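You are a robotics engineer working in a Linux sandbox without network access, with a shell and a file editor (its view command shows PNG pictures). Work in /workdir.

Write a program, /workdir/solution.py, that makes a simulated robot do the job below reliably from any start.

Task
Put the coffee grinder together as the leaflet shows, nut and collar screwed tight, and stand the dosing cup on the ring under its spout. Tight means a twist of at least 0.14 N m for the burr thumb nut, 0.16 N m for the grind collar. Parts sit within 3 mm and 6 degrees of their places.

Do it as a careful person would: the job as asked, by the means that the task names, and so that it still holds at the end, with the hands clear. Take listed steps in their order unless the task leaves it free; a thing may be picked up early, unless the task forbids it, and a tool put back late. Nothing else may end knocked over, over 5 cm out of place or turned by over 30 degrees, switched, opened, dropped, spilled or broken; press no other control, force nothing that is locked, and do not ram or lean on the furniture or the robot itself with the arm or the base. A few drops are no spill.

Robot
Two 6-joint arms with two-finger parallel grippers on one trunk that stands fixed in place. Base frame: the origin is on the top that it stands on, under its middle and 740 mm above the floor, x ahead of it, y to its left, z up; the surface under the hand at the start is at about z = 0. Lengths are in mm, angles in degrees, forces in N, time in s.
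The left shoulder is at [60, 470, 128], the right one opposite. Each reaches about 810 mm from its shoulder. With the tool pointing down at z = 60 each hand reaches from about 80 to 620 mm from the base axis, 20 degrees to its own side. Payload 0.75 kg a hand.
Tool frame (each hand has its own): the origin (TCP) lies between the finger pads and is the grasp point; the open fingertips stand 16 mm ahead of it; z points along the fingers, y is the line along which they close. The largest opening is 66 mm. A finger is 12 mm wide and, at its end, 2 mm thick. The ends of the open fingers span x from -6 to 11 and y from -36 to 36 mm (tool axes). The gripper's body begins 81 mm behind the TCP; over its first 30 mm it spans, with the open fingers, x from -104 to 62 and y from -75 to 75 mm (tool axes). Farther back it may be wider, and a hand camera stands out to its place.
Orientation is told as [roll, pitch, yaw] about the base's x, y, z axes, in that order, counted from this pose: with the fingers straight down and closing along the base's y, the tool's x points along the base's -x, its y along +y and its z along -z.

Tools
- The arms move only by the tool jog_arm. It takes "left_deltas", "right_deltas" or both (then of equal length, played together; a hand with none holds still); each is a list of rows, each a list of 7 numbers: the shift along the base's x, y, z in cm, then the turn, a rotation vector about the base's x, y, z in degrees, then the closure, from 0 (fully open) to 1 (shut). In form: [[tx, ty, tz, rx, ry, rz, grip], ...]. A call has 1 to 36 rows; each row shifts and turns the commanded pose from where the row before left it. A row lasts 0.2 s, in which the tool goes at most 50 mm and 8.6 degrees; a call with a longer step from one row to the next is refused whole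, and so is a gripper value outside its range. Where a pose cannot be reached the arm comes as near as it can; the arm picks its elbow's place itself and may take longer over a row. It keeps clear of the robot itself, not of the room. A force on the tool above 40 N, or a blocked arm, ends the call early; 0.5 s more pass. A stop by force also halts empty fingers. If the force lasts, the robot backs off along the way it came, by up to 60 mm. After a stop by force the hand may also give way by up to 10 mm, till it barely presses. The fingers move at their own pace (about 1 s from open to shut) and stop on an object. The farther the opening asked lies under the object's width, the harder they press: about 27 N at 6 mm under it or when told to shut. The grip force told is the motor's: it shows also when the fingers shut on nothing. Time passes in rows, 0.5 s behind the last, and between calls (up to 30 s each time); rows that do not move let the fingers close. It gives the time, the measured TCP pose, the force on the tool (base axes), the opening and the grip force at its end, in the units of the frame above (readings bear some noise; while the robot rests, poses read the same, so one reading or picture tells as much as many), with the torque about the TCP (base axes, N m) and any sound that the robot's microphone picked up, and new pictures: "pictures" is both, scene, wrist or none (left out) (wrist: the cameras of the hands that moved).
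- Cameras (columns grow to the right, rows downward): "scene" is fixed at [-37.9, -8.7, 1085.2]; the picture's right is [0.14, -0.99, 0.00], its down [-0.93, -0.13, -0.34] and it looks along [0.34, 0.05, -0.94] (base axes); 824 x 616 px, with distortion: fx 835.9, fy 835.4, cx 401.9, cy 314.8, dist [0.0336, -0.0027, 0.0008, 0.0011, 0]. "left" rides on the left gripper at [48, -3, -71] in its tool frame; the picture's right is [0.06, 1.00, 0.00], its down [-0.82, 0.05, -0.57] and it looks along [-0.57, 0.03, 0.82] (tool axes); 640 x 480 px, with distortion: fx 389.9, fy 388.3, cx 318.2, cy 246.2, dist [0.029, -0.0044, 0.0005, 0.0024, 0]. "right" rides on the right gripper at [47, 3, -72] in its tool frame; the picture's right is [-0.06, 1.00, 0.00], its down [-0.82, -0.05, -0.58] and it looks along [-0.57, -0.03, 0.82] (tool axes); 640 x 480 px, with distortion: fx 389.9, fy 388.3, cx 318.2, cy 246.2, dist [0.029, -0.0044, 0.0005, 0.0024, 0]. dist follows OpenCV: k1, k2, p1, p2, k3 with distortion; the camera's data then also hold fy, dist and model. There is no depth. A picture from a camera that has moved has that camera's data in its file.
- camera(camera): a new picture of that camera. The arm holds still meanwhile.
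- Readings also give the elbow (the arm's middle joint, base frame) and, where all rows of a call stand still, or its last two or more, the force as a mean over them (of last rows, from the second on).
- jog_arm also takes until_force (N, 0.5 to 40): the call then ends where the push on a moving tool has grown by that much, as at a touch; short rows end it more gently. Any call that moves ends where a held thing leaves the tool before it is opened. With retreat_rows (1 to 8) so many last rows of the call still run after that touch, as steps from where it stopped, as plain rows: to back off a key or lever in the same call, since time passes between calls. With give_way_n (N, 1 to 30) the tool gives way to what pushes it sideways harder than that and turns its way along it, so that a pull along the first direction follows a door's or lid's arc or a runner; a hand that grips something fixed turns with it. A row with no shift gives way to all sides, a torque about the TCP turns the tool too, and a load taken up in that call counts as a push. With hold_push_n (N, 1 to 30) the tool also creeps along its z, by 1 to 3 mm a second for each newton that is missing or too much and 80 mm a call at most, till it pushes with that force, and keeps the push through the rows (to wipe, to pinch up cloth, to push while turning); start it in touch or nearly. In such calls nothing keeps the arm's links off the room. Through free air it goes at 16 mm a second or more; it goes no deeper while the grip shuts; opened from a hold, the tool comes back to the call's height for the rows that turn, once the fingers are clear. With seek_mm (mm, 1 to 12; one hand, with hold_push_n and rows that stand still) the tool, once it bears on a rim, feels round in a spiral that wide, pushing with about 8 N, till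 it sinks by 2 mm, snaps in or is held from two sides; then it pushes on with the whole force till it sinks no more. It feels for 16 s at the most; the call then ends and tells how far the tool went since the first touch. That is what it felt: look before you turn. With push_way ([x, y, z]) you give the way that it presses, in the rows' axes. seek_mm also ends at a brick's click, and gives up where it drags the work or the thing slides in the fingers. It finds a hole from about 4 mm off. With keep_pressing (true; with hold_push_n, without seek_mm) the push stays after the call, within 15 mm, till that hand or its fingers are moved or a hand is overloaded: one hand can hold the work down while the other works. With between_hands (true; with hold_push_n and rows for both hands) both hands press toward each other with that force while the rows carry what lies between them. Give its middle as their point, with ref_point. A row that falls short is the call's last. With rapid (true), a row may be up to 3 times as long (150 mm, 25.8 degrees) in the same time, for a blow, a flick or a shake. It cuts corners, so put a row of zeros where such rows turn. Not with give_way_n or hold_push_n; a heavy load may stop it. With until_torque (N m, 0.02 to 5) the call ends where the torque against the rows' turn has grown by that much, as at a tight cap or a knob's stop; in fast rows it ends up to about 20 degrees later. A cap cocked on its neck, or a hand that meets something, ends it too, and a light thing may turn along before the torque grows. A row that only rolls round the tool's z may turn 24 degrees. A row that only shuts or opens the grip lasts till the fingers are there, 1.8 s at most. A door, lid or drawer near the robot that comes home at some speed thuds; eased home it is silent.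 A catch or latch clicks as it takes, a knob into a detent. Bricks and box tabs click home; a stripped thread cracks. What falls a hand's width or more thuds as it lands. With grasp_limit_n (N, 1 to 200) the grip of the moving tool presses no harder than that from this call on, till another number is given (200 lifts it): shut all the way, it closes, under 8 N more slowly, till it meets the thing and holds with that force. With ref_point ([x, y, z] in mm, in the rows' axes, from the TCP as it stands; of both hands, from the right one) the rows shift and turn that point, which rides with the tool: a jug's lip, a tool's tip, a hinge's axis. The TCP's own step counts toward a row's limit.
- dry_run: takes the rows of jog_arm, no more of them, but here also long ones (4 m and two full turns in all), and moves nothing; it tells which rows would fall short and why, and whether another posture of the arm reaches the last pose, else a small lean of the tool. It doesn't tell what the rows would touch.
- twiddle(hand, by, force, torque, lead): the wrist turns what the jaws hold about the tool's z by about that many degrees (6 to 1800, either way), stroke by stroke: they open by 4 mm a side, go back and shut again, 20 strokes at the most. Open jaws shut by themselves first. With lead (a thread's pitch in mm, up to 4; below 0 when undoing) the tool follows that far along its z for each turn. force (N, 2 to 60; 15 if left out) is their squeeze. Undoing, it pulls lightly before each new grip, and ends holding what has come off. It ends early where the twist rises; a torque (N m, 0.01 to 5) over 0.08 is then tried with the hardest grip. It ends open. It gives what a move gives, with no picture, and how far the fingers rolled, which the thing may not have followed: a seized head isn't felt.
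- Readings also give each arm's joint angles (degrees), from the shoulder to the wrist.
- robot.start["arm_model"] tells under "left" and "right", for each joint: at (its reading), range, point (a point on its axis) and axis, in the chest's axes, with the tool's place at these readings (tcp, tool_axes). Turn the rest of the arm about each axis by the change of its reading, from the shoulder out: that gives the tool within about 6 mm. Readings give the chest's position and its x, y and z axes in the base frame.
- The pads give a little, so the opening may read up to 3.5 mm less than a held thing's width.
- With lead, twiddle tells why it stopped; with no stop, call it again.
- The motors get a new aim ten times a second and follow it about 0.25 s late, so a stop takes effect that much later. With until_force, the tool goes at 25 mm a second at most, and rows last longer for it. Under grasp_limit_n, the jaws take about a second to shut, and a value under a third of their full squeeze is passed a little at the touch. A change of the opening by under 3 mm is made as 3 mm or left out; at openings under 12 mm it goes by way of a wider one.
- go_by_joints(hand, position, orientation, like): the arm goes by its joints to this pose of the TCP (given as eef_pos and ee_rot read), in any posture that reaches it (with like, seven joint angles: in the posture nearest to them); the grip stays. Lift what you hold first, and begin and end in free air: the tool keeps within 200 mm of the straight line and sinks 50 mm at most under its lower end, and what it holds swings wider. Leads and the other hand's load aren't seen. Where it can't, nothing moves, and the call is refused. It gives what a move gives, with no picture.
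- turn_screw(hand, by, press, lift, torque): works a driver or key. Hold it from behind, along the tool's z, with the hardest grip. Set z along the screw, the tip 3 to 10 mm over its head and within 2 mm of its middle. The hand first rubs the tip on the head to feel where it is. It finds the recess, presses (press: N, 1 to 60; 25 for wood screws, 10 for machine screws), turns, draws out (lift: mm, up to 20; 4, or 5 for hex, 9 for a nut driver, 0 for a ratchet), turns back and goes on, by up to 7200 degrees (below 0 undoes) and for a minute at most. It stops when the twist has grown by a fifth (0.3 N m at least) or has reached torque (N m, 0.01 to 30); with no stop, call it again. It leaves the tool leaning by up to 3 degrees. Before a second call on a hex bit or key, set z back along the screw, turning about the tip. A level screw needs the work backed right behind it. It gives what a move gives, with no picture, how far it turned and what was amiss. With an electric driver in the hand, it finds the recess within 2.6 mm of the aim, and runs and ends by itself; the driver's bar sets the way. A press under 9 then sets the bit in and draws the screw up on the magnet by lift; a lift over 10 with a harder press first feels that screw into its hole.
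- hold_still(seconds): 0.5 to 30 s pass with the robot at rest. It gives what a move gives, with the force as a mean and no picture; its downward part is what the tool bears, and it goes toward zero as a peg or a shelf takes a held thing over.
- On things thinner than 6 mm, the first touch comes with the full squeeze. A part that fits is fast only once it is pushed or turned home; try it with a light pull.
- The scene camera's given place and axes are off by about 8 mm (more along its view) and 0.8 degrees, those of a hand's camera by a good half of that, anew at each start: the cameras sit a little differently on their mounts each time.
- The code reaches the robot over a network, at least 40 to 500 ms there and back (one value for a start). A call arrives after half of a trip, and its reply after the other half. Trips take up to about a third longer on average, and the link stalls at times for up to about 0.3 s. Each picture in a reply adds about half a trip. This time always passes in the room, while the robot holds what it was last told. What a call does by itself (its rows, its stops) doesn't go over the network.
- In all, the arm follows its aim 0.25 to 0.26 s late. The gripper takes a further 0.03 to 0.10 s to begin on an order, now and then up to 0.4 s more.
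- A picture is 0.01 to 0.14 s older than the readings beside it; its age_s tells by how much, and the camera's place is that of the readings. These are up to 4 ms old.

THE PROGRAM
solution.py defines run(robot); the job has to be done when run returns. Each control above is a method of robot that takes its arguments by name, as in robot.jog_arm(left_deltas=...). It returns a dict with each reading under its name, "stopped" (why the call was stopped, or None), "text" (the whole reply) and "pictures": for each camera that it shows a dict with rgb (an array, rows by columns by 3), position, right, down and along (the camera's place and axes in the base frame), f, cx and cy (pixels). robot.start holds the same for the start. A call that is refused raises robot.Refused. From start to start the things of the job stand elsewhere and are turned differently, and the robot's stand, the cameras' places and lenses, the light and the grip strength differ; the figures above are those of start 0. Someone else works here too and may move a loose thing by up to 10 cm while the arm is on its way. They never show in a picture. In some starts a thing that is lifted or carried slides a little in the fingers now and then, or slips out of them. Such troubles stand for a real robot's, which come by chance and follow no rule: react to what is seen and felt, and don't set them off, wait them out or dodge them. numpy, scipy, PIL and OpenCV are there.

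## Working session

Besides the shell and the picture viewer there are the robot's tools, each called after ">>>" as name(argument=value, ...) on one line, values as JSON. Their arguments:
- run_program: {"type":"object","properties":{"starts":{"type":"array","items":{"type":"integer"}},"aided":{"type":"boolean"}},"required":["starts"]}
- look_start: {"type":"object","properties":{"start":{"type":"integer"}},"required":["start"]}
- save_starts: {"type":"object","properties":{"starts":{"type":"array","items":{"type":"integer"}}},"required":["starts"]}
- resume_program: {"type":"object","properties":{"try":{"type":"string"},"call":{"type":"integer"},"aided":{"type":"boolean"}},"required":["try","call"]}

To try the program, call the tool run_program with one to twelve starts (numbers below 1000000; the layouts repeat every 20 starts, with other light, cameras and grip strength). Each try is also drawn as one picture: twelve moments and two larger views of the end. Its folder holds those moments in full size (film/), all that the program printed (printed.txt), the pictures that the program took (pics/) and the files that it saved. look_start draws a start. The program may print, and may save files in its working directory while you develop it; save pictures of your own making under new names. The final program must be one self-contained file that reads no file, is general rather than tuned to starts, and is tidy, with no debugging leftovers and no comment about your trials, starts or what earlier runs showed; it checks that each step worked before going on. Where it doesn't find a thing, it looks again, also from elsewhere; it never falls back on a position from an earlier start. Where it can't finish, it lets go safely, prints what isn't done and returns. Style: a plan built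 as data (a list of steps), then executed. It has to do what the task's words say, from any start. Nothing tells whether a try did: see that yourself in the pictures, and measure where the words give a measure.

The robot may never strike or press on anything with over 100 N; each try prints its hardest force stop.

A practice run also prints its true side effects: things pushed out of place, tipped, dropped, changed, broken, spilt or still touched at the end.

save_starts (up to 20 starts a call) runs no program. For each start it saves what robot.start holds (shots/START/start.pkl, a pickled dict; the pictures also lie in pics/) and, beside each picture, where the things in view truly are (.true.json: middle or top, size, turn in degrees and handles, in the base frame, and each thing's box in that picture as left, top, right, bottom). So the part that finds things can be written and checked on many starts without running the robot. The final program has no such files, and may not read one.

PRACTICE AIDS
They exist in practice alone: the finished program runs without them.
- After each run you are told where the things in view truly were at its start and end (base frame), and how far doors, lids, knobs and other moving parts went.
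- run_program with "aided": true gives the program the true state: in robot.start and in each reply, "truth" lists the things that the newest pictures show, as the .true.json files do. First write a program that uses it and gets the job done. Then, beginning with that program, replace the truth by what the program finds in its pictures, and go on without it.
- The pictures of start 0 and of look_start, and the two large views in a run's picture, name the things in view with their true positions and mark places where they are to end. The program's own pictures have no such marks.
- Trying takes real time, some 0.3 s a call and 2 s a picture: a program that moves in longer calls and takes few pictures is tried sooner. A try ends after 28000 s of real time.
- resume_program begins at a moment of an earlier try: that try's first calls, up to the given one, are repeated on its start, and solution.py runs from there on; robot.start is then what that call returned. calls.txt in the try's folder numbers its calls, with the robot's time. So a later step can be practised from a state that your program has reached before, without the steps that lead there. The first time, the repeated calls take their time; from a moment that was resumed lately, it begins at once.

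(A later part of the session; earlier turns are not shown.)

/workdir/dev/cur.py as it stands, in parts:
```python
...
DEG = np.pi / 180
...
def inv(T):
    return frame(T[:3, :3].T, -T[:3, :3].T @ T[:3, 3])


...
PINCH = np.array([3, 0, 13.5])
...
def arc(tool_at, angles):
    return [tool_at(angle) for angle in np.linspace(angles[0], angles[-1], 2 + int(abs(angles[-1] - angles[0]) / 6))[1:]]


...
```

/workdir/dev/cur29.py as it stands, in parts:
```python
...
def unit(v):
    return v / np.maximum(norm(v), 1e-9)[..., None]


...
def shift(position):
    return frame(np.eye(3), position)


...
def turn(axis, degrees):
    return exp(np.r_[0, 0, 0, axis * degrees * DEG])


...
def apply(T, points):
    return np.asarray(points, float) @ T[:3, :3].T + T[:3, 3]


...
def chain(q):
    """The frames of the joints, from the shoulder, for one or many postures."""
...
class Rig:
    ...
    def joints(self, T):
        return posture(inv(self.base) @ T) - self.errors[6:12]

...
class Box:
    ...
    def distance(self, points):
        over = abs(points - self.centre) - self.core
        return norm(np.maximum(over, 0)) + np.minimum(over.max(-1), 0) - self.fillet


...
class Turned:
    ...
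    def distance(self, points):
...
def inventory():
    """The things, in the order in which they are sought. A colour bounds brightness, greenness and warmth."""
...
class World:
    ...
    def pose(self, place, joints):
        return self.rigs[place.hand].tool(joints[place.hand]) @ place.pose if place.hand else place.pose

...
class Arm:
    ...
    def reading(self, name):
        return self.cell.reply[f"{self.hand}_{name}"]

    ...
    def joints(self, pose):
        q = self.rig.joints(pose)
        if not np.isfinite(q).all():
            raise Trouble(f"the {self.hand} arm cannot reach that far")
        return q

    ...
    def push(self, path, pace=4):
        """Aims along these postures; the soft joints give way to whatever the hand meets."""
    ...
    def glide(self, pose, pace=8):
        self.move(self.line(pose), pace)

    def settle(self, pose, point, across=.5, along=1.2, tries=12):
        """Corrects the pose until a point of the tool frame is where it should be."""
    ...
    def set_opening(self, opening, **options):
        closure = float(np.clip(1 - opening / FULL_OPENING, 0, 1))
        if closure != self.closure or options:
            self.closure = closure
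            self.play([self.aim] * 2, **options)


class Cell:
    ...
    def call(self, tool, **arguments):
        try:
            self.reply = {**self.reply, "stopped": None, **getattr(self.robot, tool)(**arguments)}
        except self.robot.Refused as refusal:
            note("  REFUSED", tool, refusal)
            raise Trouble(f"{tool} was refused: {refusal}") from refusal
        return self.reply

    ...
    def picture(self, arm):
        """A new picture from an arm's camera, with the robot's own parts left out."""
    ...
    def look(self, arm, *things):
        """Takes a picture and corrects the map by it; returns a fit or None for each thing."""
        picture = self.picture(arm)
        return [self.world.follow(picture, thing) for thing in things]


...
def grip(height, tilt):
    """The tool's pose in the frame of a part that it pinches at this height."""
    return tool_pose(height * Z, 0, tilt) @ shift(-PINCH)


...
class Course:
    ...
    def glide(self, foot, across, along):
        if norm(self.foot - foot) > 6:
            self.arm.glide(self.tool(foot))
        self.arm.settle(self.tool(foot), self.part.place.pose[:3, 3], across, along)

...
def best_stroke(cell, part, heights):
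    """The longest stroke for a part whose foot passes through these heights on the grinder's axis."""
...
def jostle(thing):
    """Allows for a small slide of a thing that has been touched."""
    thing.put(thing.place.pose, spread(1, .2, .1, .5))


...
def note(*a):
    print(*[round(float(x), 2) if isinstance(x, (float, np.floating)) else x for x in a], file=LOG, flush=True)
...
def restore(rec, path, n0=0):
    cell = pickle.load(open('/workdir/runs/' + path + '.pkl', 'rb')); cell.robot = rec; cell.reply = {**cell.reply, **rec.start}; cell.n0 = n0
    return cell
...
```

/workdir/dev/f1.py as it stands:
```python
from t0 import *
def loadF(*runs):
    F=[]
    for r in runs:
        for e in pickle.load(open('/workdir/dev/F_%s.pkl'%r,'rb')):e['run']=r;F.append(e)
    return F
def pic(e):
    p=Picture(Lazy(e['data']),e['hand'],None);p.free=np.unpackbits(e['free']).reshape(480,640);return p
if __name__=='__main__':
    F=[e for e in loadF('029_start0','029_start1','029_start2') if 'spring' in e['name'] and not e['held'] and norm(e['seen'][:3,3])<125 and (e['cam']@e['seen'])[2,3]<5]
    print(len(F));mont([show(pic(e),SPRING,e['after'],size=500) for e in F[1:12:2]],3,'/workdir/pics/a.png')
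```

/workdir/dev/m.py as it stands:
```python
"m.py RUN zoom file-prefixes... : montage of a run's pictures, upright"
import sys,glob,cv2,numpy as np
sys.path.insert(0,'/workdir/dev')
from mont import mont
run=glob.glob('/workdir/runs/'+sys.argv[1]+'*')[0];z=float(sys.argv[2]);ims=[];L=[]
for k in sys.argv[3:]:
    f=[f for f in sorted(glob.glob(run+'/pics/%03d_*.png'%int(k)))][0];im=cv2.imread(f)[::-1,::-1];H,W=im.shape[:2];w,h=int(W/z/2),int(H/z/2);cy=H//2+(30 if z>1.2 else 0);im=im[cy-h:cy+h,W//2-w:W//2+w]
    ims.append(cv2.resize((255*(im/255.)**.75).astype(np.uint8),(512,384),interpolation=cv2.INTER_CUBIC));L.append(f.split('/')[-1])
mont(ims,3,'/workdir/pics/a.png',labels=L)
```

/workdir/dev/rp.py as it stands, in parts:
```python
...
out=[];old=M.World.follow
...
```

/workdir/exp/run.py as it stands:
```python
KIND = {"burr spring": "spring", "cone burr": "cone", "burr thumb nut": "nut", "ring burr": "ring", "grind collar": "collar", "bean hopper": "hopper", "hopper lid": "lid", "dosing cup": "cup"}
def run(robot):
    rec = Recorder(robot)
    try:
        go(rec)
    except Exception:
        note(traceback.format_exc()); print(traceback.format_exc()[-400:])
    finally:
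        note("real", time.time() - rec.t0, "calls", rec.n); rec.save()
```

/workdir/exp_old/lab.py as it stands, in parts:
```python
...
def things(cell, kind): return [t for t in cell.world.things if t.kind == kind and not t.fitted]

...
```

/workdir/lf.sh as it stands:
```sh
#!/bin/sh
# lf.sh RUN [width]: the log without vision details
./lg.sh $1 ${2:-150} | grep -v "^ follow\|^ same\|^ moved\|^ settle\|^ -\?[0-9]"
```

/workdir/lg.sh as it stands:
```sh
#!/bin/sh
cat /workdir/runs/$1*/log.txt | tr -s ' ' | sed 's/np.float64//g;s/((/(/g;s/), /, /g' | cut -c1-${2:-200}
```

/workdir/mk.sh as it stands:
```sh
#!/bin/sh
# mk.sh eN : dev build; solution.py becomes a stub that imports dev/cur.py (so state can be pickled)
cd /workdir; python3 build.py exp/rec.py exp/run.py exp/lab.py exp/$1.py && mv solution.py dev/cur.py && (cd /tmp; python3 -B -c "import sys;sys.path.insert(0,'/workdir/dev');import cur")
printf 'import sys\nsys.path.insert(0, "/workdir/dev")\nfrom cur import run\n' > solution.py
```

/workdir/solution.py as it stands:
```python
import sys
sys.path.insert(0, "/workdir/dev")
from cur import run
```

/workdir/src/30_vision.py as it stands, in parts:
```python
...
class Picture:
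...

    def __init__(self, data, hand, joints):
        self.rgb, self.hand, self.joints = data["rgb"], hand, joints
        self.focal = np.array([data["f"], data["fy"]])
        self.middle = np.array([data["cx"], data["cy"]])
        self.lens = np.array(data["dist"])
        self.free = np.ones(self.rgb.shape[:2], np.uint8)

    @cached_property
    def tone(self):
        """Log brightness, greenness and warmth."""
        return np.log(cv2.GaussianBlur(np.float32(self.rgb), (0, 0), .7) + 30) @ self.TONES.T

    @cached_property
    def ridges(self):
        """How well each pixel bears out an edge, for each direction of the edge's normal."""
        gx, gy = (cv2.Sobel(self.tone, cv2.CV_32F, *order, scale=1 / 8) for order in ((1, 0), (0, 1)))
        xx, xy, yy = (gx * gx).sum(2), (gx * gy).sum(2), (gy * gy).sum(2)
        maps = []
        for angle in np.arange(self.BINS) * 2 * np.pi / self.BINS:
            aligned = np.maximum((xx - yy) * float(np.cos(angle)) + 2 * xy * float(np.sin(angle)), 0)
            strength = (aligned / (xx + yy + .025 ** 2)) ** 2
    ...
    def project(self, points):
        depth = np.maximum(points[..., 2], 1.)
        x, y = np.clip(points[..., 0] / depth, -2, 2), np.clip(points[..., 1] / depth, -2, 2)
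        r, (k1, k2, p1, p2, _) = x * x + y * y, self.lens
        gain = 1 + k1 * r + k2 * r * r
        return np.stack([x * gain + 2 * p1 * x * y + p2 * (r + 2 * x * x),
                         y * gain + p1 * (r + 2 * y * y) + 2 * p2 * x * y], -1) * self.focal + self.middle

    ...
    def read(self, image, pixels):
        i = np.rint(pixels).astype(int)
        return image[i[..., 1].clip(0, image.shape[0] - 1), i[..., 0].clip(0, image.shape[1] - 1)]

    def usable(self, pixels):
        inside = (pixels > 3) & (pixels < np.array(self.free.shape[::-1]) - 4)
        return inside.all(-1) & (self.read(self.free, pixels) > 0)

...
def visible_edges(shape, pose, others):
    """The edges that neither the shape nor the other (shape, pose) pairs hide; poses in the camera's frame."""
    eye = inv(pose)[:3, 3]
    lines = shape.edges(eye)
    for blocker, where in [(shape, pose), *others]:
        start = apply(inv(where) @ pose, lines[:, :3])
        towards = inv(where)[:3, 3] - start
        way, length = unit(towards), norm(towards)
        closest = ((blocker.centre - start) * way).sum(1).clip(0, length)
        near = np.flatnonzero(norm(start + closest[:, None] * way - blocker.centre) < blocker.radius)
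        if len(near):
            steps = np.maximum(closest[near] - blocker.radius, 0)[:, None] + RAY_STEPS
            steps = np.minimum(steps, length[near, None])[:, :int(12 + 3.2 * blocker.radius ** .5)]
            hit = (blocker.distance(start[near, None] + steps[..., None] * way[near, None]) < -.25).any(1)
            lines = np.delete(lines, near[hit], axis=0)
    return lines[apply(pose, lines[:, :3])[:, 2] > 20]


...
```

```bash
cd /workdir && cat > exp/e1.py <<'E'
def yaw(cell):
    return [t.get('yaw') for t in cell.reply['truth'] if 'nut' in t['name']]
def go(rec):
    cell = restore(rec, '029_start0/s8', 504)
    arm, G, part = cell.arms['right'], cell.world.grinder, cell.world.things['thumb nut']
    st = best_stroke(cell, part, (161, 161)); mid = st.spins[len(st.spins) // 2]
    def tool(spin, pinch=8.5, tilt=0, dx=0, back=0):
        return G.place.pose @ shift(161 * Z) @ turn(Z, mid + spin) @ grip(pinch, tilt) @ shift([dx, 0, -back])
    def stroke(a, b, pinch=8.5, tilt=0, dx=0, mode='cont'):
        arm.set_opening(30)
        t = lambda s: tool(s, pinch, tilt, dx)
        arm.glide(t(a)); jostle(G); cell.look(arm, G)
        arm.settle(t(a), PINCH, .6, .8); arm.set_opening(0, grasp_limit_n=200)
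        w = arm.opening; y0 = yaw(cell); T = []
        z = apply(inv(G.place.pose) @ arm.tool, PINCH)
        if mode == 'slow':
            for s in np.arange(a, b - 1, -8)[1:]:
                arm.push([arm.joints(t(s))], 20); T.append(arm.reading('ft_torque')[2])
        elif mode == 'fast':
            n = int(abs(b - a) / 23); ax = (chain(arm.aim)[-1])[:3, 2] * 23
            cell.call('jog_arm', right_deltas=[[0, 0, 0, *ax, 1.]] * n); arm.aim = arm.aim + [0, 0, 0, 0, 0, n * 23 * DEG]; T.append(arm.reading('ft_torque')[2])
        else:
            arm.push([arm.joints(p) for p in arc(t, (a, b))], 20); T.append(arm.reading('ft_torque')[2])
        note('STROKE', mode, 'pinch', pinch, 'tilt', tilt, 'dx', dx, a, b, 'at', z, 'w', w, arm.opening, 'yaw', y0, yaw(cell), np.array(T), cell.reply.get('sound'))
    arm.set_opening(30)
    arm.glide(tool(0, back=32)); cell.look(arm, G)
    for kw in [dict(), dict(mode='slow'), dict(mode='fast'), dict(pinch=4.5), dict(pinch=1), dict(pinch=-3), dict(pinch=12), dict(dx=3), dict(dx=-3), dict(tilt=20), dict(tilt=20, pinch=3)]:
        stroke(-20, 20, pinch=4.5)
        stroke(60, -60, **kw)
    stroke(60, -60); stroke(60, -60)
    arm.set_opening(30); arm.glide(tool(0, 5)); arm.settle(tool(0, 5), PINCH, .6, .8)
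    r = cell.call('twiddle', hand='right', by=90, force=60, torque=.3); note(r['text'][-600:], yaw(cell))
E
./mk.sh e1
```

```text
(no output)
```

>>> resume_program(try="029_start0", call=504, aided=true)

```text
start 0: the program ran to its end; ended at 1202 s after 200 calls; force stops 0; side effects: none; picture: runs/030_start0/film.png
truly, at the start (base frame, mm): coffee grinder middle [281.0, -39.0, 85.0], turned -88.0 degrees; burr spring middle [383.0, 88.0, 13.0], turned 110.0 degrees; burr spring middle [274.0, 100.0, 13.0], turned 157.0 degrees; burr spring middle [310.0, 175.0, 13.0], turned 147.0 degrees; cone burr middle [140.0, 113.0, 17.0], turned 33.0 degrees; ring burr middle [229.0, 424.0, 15.0], turned -87.0 degrees; bean hopper middle [499.0, -72.0, 34.0], turned 159.0 degrees; hopper lid middle [399.0, -363.0, 14.0], turned 127.0 degrees; dosing cup middle [483.0, -216.0, 29.0], turned 134.0 degrees; burr thumb nut middle [245.0, 135.0, 8.0], turned -128.0 degrees; grind collar middle [274.0, -246.0, 26.0], turned -84.0 degrees; spring block middle [370.0, 225.0, 8.0], turned -90.0 degrees; grinder leaflet middle [567.0, 273.0, 133.0], turned -100.0 degrees
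truly, at the end (base frame, mm): coffee grinder middle [281.0, -39.0, 85.0], turned -88.0 degrees; burr spring middle [298.0, -59.0, 146.0], turned 116.0 degrees; burr spring middle [297.0, -18.0, 146.0], turned 143.0 degrees; burr spring middle [333.0, -37.0, 146.0], turned 122.0 degrees; cone burr middle [309.0, -38.0, 144.0], turned 11.0 degrees; ring burr middle [229.0, 424.0, 15.0], turned -87.0 degrees; bean hopper middle [499.0, -72.0, 34.0], turned 159.0 degrees; hopper lid middle [399.0, -363.0, 14.0], turned 127.0 degrees; dosing cup middle [483.0, -216.0, 29.0], turned 134.0 degrees; burr thumb nut middle [309.0, -38.0, 168.0], turned -125.0 degrees; grind collar middle [274.0, -246.0, 26.0], turned -84.0 degrees; spring block middle [370.0, 225.0, 8.0], turned -90.0 degrees; grinder leaflet middle [567.0, 273.0, 133.0], turned -100.0 degrees
```

```bash
cd /workdir && ./lf.sh 030 260
```

```text
STROKE cont pinch 4.5 tilt 0 dx 0 -20 20 at [ -0.03 -0.2 166.63] w 18.9 18.9 yaw [-121.0] [-91.0] [-0.05] None
STROKE cont pinch 8.5 tilt 0 dx 0 60 -60 at [ -0.06 -0.1 170.23] w 18.9 19.2 yaw [-91.0] [-122.0] [0.18] None
STROKE cont pinch 4.5 tilt 0 dx 0 -20 20 at [ -0.28 0.42 164.61] w 18.6 18.6 yaw [-122.0] [-91.0] [-0.03] None
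STROKE slow pinch 8.5 tilt 0 dx 0 60 -60 at [ -0.37 -0.36 169.6 ] w 19.2 19.2 yaw [-91.0] [-122.0] [0.04 0.05 0.13 0.19 0.17 0.25 0.25 0.12 0.18 0.17 0.21 0.15 0.17 0.29 0.17] None
STROKE cont pinch 4.5 tilt 0 dx 0 -20 20 at [ -0.25 0.18 165.87] w 18.9 18.9 yaw [-122.0] [-91.0] [-0.06] None
STROKE fast pinch 8.5 tilt 0 dx 0 60 -60 at [ -0.15 0.01 169.27] w 19.2 19.2 yaw [-91.0] [-123.0] [0.21] None
STROKE cont pinch 4.5 tilt 0 dx 0 -20 20 at [ -0.01 0.02 165.17] w 18.6 18.6 yaw [-123.0] [-92.0] [-0.05] None
STROKE cont pinch 4.5 tilt 0 dx 0 60 -60 at [ -0.84 -0.43 165.57] w 19.2 19.2 yaw [-92.0] [-122.0] [0.12] None
STROKE cont pinch 4.5 tilt 0 dx 0 -20 20 at [ 0.78 -1.21 166.04] w 18.9 18.9 yaw [-122.0] [-92.0] [-0.03] None
STROKE cont pinch 1 tilt 0 dx 0 60 -60 at [ 0.91 0.29 160.82] w 18.9 18.9 yaw [-95.0] [-123.0] [0.16] None
STROKE cont pinch 4.5 tilt 0 dx 0 -20 20 at [ 0.26 -0.03 165.87] w 18.9 18.9 yaw [-123.0] [-122.0] [-0.22] None
STROKE cont pinch -3 tilt 0 dx 0 60 -60 at [ 0.26 -0.05 158.56] w 18.9 18.9 yaw [-122.0] [-123.0] [0.17] None
STROKE cont pinch 4.5 tilt 0 dx 0 -20 20 at [ 0.01 0.04 163.88] w 18.6 18.6 yaw [-123.0] [-92.0] [-0.04] None
STROKE cont pinch 12 tilt 0 dx 0 60 -60 at [ -0.14 -0.16 173.06] w 18.9 18.9 yaw [-93.0] [-122.0] [0.16] None
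STROKE cont pinch 4.5 tilt 0 dx 0 -20 20 at [ 0.2 -0.23 164.98] w 18.6 18.6 yaw [-122.0] [-91.0] [-0.07] None
STROKE cont pinch 8.5 tilt 0 dx 3 60 -60 at [ 2.27 0.81 170.05] w 19.2 19.2 yaw [-91.0] [-122.0] [0.17] None
STROKE cont pinch 4.5 tilt 0 dx 0 -20 20 at [ -0.4 0.58 165.45] w 18.9 18.6 yaw [-122.0] [-91.0] [0.] None
STROKE cont pinch 8.5 tilt 0 dx -3 60 -60 at [ -2.48 -1.25 169.92] w 19.2 19.2 yaw [-91.0] [-122.0] [0.19] None
STROKE cont pinch 4.5 tilt 0 dx 0 -20 20 at [ 0.06 -0.17 165.77] w 18.9 18.6 yaw [-122.0] [-93.0] [-0.06] None
STROKE cont pinch 8.5 tilt 20 dx 0 60 -60 at [ -0.22 -0.05 169.49] w 19.2 19.2 yaw [-94.0] [-122.0] [0.3] None
STROKE cont pinch 4.5 tilt 0 dx 0 -20 20 at [ -0.02 -0.26 165.39] w 18.6 18.6 yaw [-122.0] [-87.0] [-0.02] None
STROKE cont pinch 3 tilt 20 dx 0 60 -60 at [ -0.37 0.17 164.59] w 18.9 18.9 yaw [-87.0] [-124.0] [0.29] None
STROKE cont pinch 8.5 tilt 0 dx 0 60 -60 at [ 0.14 0.12 169.08] w 19.2 19.2 yaw [-124.0] [-124.0] [0.19] None
STROKE cont pinch 8.5 tilt 0 dx 0 60 -60 at [ 0.52 0.37 169.34] w 19.2 19.2 yaw [-124.0] [-125.0] [0.15] None
.03, 0.02, 0.05]
left_width: 66.0
left_gripper_force: 0.1
left_joint angles: [15.2, -33.3, 0.0, 103.5, 0.4, 108.8, -0.2]
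left_elbow: [-51.1, 499.8, 411.1]
right_eef_pos: [313.2, -39.1, 179.7]
right_ee_rot: [0.3, -1.9, -33.7]
right_force: [6.1, 9.5, 2.5]
right_mean force: [5.88, 9.51, 2.26]
right_ft_torque: [-0.16, 0.08, -0.01]
right_width: 30.0
right_gripper_force: 0.0
right_joint angles: [60.3, 29.6, 0.0, 56.6, -1.9, 93.7, 93.8]
right_elbow: [159.0, -296.0, 359.0]
chest position: [-0.1, 0.0, 127.9]
chest axes: [[1.0, 0.0, 0.0], [0.0, 1.0, 0.0], [0.0, 0.0, 1.0]]
fingers rolled: 90.0
strokes: 2 [-125.0]
real 401.59 calls 200
```

```bash
cd /workdir && cp -r src src_s5
python3 - <<'E'
import re
def sub(f,a,b,n=1):
    s=open(f).read();assert s.count(a)>=1,(f,a);open(f,'w').write(s.replace(a,b) if n==0 else s.replace(a,b,n))
f='src/30_vision.py'
sub(f,'''    @cached_property
    def ridges(self):''','''    @cached_property
    def texture(self):
        return self.tone[..., 0] - cv2.GaussianBlur(self.tone[..., 0], (0, 0), 3)

    @cached_property
    def ridges(self):''')
sub(f,'''            hit = (blocker.distance(start[near, None] + steps[..., None] * way[near, None]) < -.25).any(1)
''','''            gaps = blocker.distance(start[near, None] + steps[..., None] * way[near, None])
            hit = (gaps < np.minimum(.06 * steps * (where is not pose), 2.5) - .25).any(1)
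''')
open(f,'a').write('''

class Likeness:
    """How a part looked in one picture: the fine texture at points of its surface."""

    def __init__(self, picture, shape, pose):
        outline = picture.project(apply(pose, shape.skin))
        pixels = np.stack(np.meshgrid(*np.linspace(outline.min(0), outline.max(0), 64).T), -1).reshape(-1, 2)
        rays = picture.rays(pixels) @ pose[:3, :3]
        points = np.tile(inv(pose)[:3, 3], (len(rays), 1))
        for _ in range(25):
            points += rays * np.minimum(shape.distance(points), 50)[:, None]
        points = points[(shape.distance(points) < .2) & picture.usable(pixels)]
        self.points = np.float32(np.random.default_rng(0).permutation(points))
        self.texture = self.sample(picture, pose[None], len(points))[0]

    def sample(self, picture, poses, count):
        poses = np.float32(poses)
        pixels = picture.project(self.points[:count] @ poses[:, :3, :3].swapaxes(1, 2) + poses[:, None, :3, 3])
        return np.tanh(5 * cv2.remap(picture.texture, np.float32(pixels), None, cv2.INTER_LINEAR))

    def match(self, picture, poses, count=None):
        """How well a picture's texture agrees with this one if the part is at each of these poses."""
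        then = self.texture[:count]
        scores = [unit(self.sample(picture, poses[i:i + 500], count)) @ unit(then) for i in range(0, len(poses), 500)]
        return np.concatenate(scores)
''')
E
cd dev && cat > f3.py <<'E'
import os;os.system('cd /workdir;python3 build.py')
from f1 import *
TH={t.name:t for t in inventory()}
PINCH=np.array([3,0,13.5])
def slides(m):
    c,s=np.cos(m[:,3]*DEG),np.sin(m[:,3]*DEG);T=np.tile(np.eye(4),(len(m),1,1));T[:,0,0]=T[:,2,2]=c;T[:,0,2]=s;T[:,2,0]=-s;T[:,:3,3]=m[:,:3]
    return shift(PINCH)@T@shift(-PINCH)
def track(L,p,mount,held):
    def merit(m,n): return L.match(p,inv(mount)@slides(m)@held,n)-.02*np.sqrt((m*m)@[1,9,1,.1])
    m=np.array(list(product(np.arange(-6,6.1,.6),[0],np.arange(-6,8.5,.6),np.arange(-21,22,3))))
    s=merit(m,400);out=[]
    for b in [np.zeros(4),*m[np.argsort(-s)[:3]]]:
        for step in (.4,.4,.2,.2,.1):
            k=b+np.array(list(product((0,-1,1),repeat=4)))*step*(1,.5,1,4);v=merit(k,2000);b=k[v.argmax()]
        out.append((v.max(),b))
    return max(out,key=lambda o:o[0]),out[0],merit(np.zeros((1,4)),2000)[0]
for run in sys.argv[1:]:
    F=loadF(run);ref=None
    for e in F:
        if e['held']!=e['hand'] : 
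            if not e['held'] and ref and e['name']==ref[0]['name']:ref=None
            continue
        p=pic(e)
        if ref is None or ref[0]['name']!=e['name']:
            ref=e,Likeness(p,TH[e['name']].shape,e['seen']);continue
        t=time.time();b,l,z=track(ref[1],p,ref[0]['mount'],ref[0]['mount']@ref[0]['seen'])
        print(run[4:],e['n'],e['name'],len(ref[1].points),'best %.2f'%b[0],b[1],'local %.2f'%l[0],'zero %.2f'%z,'%.1fs'%(time.time()-t))
E
python3 f3.py 029_start0 029_start1 029_start2 029_start3
```

```text
start0 118 spring 1 2758 best 0.73 [-0.   0.   0.1  0.4] local 0.73 zero 0.73 0.3s
start0 122 spring 1 2758 best 0.72 [-0.    0.05  0.2   0.4 ] local 0.72 zero 0.70 0.3s
start0 154 spring 2 2749 best 0.73 [0. 0. 0. 0.] local 0.73 zero 0.73 0.3s
start0 157 spring 2 2749 best 0.72 [-0.    0.05  0.1   0.4 ] local 0.72 zero 0.72 0.3s
start0 193 spring 3 2812 best 0.80 [0. 0. 0. 0.] local 0.80 zero 0.80 0.3s
start0 197 spring 3 2812 best 0.77 [0. 0. 0. 0.] local 0.77 zero 0.77 0.3s
start0 231 cone burr 2988 best 0.84 [-0.1  0.   0.1  0. ] local 0.84 zero 0.84 0.3s
start0 233 cone burr 2988 best 0.81 [0. 0. 0. 0.] local 0.81 zero 0.81 0.3s
start0 264 thumb nut 2960 best 0.84 [0. 0. 0. 0.] local 0.84 zero 0.84 0.3s
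start0 267 thumb nut 2960 best 0.77 [0. 0. 0. 0.] local 0.77 zero 0.77 0.4s
start0 521 ring burr 3015 best 0.40 [-0.   -0.05  0.3  -0.4 ] local 0.40 zero 0.37 0.4s
start0 523 ring burr 3015 best 0.39 [-0.   -0.05  0.2  -0.2 ] local 0.39 zero 0.37 0.3s
start0 540 ring burr 3015 best 0.28 [ 2.    0.05 -5.5   0.  ] local 0.10 zero -0.04 0.3s
start0 542 ring burr 3015 best 0.28 [ 2.2  0.2 -5.9  0.4] local 0.19 zero -0.01 0.3s
start0 580 collar 2409 best 0.83 [-0.   0.   0.1  0. ] local 0.83 zero 0.83 0.3s
start0 769 hopper 2690 best 0.18 [-0.1  0.  -0.1  0. ] local 0.18 zero 0.17 0.4s
start0 771 hopper 2690 best 0.22 [-0.1  0.  -0.1  0. ] local 0.22 zero 0.22 0.4s
start0 801 lid 2485 best 0.56 [-0.1  0.   0.1 -0.2] local 0.56 zero 0.55 0.4s
start0 803 lid 2485 best 0.65 [-0.   0.  -0.1 -0.2] local 0.64 zero 0.63 0.4s
start0 831 cup 2747 best 0.57 [ 0.4   0.15 -0.3  -0.8 ] local 0.57 zero 0.46 0.4s
start0 833 cup 2747 best 0.63 [ 0.8   0.15 -0.8  -0.4 ] local 0.63 zero 0.41 0.4s
start0 841 cup 2747 best 0.54 [ 0.1   0.05  0.1  -1.2 ] local 0.54 zero 0.40 0.4s
start1 79 spring 1 2720 best 0.50 [-0.6  -0.05  1.4   0.4 ] local 0.50 zero 0.50 0.3s
start1 82 spring 1 2720 best 0.62 [0.   0.05 0.1  1.2 ] local 0.62 zero 0.60 0.3s
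start1 115 spring 2 2736 best 0.84 [-0.   0.   0.1  0. ] local 0.84 zero 0.84 0.3s
start1 119 spring 2 2736 best 0.88 [0. 0. 0. 0.] local 0.88 zero 0.88 0.3s
start1 151 spring 3 2722 best 0.63 [ 0.4  -0.05 -1.   -0.4 ] local 0.62 zero 0.62 0.4s
start1 153 spring 3 2722 best 0.61 [ 0.   -0.05  0.    0.4 ] local 0.61 zero 0.60 0.3s
start1 166 spring 3 2722 best 0.68 [ 0.   -0.05  0.    0.  ] local 0.68 zero 0.68 0.3s
start1 168 spring 3 2722 best 0.58 [-0.   -0.05  0.1   0.  ] local 0.58 zero 0.57 0.3s
start1 203 cone burr 3007 best 0.76 [-0.   0.   0.1 -0.4] local 0.76 zero 0.75 0.3s
start1 205 cone burr 3007 best 0.71 [-0.    0.05  0.1  -0.4 ] local 0.71 zero 0.70 0.3s
start1 241 thumb nut 2992 best 0.82 [0. 0. 0. 0.] local 0.82 zero 0.82 0.4s
start1 243 thumb nut 2992 best 0.74 [0. 0. 0. 0.] local 0.74 zero 0.74 0.4s
start2 81 spring 1 2762 best 0.58 [ 0.2   0.05 -0.3   0.4 ] local 0.58 zero 0.55 0.4s
start2 83 spring 1 2762 best 0.59 [ 0.1  0.  -0.1  0.8] local 0.59 zero 0.54 0.4s
start2 114 spring 2 2873 best 0.69 [ 0.1  0.  -0.1  0.8] local 0.69 zero 0.68 0.4s
start2 117 spring 2 2873 best 0.60 [ 0.2  -0.05 -0.    0.  ] local 0.59 zero 0.53 0.3s
start2 130 spring 2 2873 best 0.20 [-0.4  -0.35 -0.5  -3.2 ] local 0.20 zero 0.06 0.4s
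start2 151 spring 2 2857 best 0.86 [0. 0. 0. 0.] local 0.86 zero 0.86 0.3s
start2 175 spring 2 2845 best 0.62 [-0.2  0.2  0.1 -1.6] local 0.62 zero 0.58 0.4s
start2 178 spring 2 2845 best 0.53 [ 0.2  0.  -0.  -0.8] local 0.52 zero 0.43 0.3s
start2 211 spring 3 2800 best 0.52 [0.   0.05 0.   0.8 ] local 0.52 zero 0.50 0.3s
start2 213 spring 3 2800 best 0.54 [0.   0.05 0.   0.8 ] local 0.54 zero 0.52 0.3s
start2 251 cone burr 3029 best 0.81 [0. 0. 0. 0.] local 0.81 zero 0.81 0.3s
start2 253 cone burr 3029 best 0.79 [ 0.1  0.  -0.1  0.4] local 0.79 zero 0.78 0.3s
start2 288 thumb nut 2939 best 0.57 [-0.1 -0.1 -0.1 -0.4] local 0.57 zero 0.56 0.3s
start2 291 thumb nut 2939 best 0.29 [-0.6  -0.15  0.8  -0.8 ] local 0.29 zero 0.24 0.3s
start3 81 spring 1 2823 best 0.72 [0.7 0.  0.3 0.4] local 0.72 zero -0.27 0.3s
start3 84 spring 1 2823 best 0.54 [ 1.2 -0.1 -0.2  4.4] local 0.48 zero -0.17 0.3s
start3 100 spring 1 2823 best 0.29 [-1.6 -0.3 -0.   7.8] local 0.14 zero 0.09 0.3s
start3 127 spring 1 2807 best 0.72 [0. 0. 0. 0.] local 0.72 zero 0.72 0.3s
start3 129 spring 1 2807 best 0.74 [0.  0.  0.  0.4] local 0.74 zero 0.73 0.3s
```

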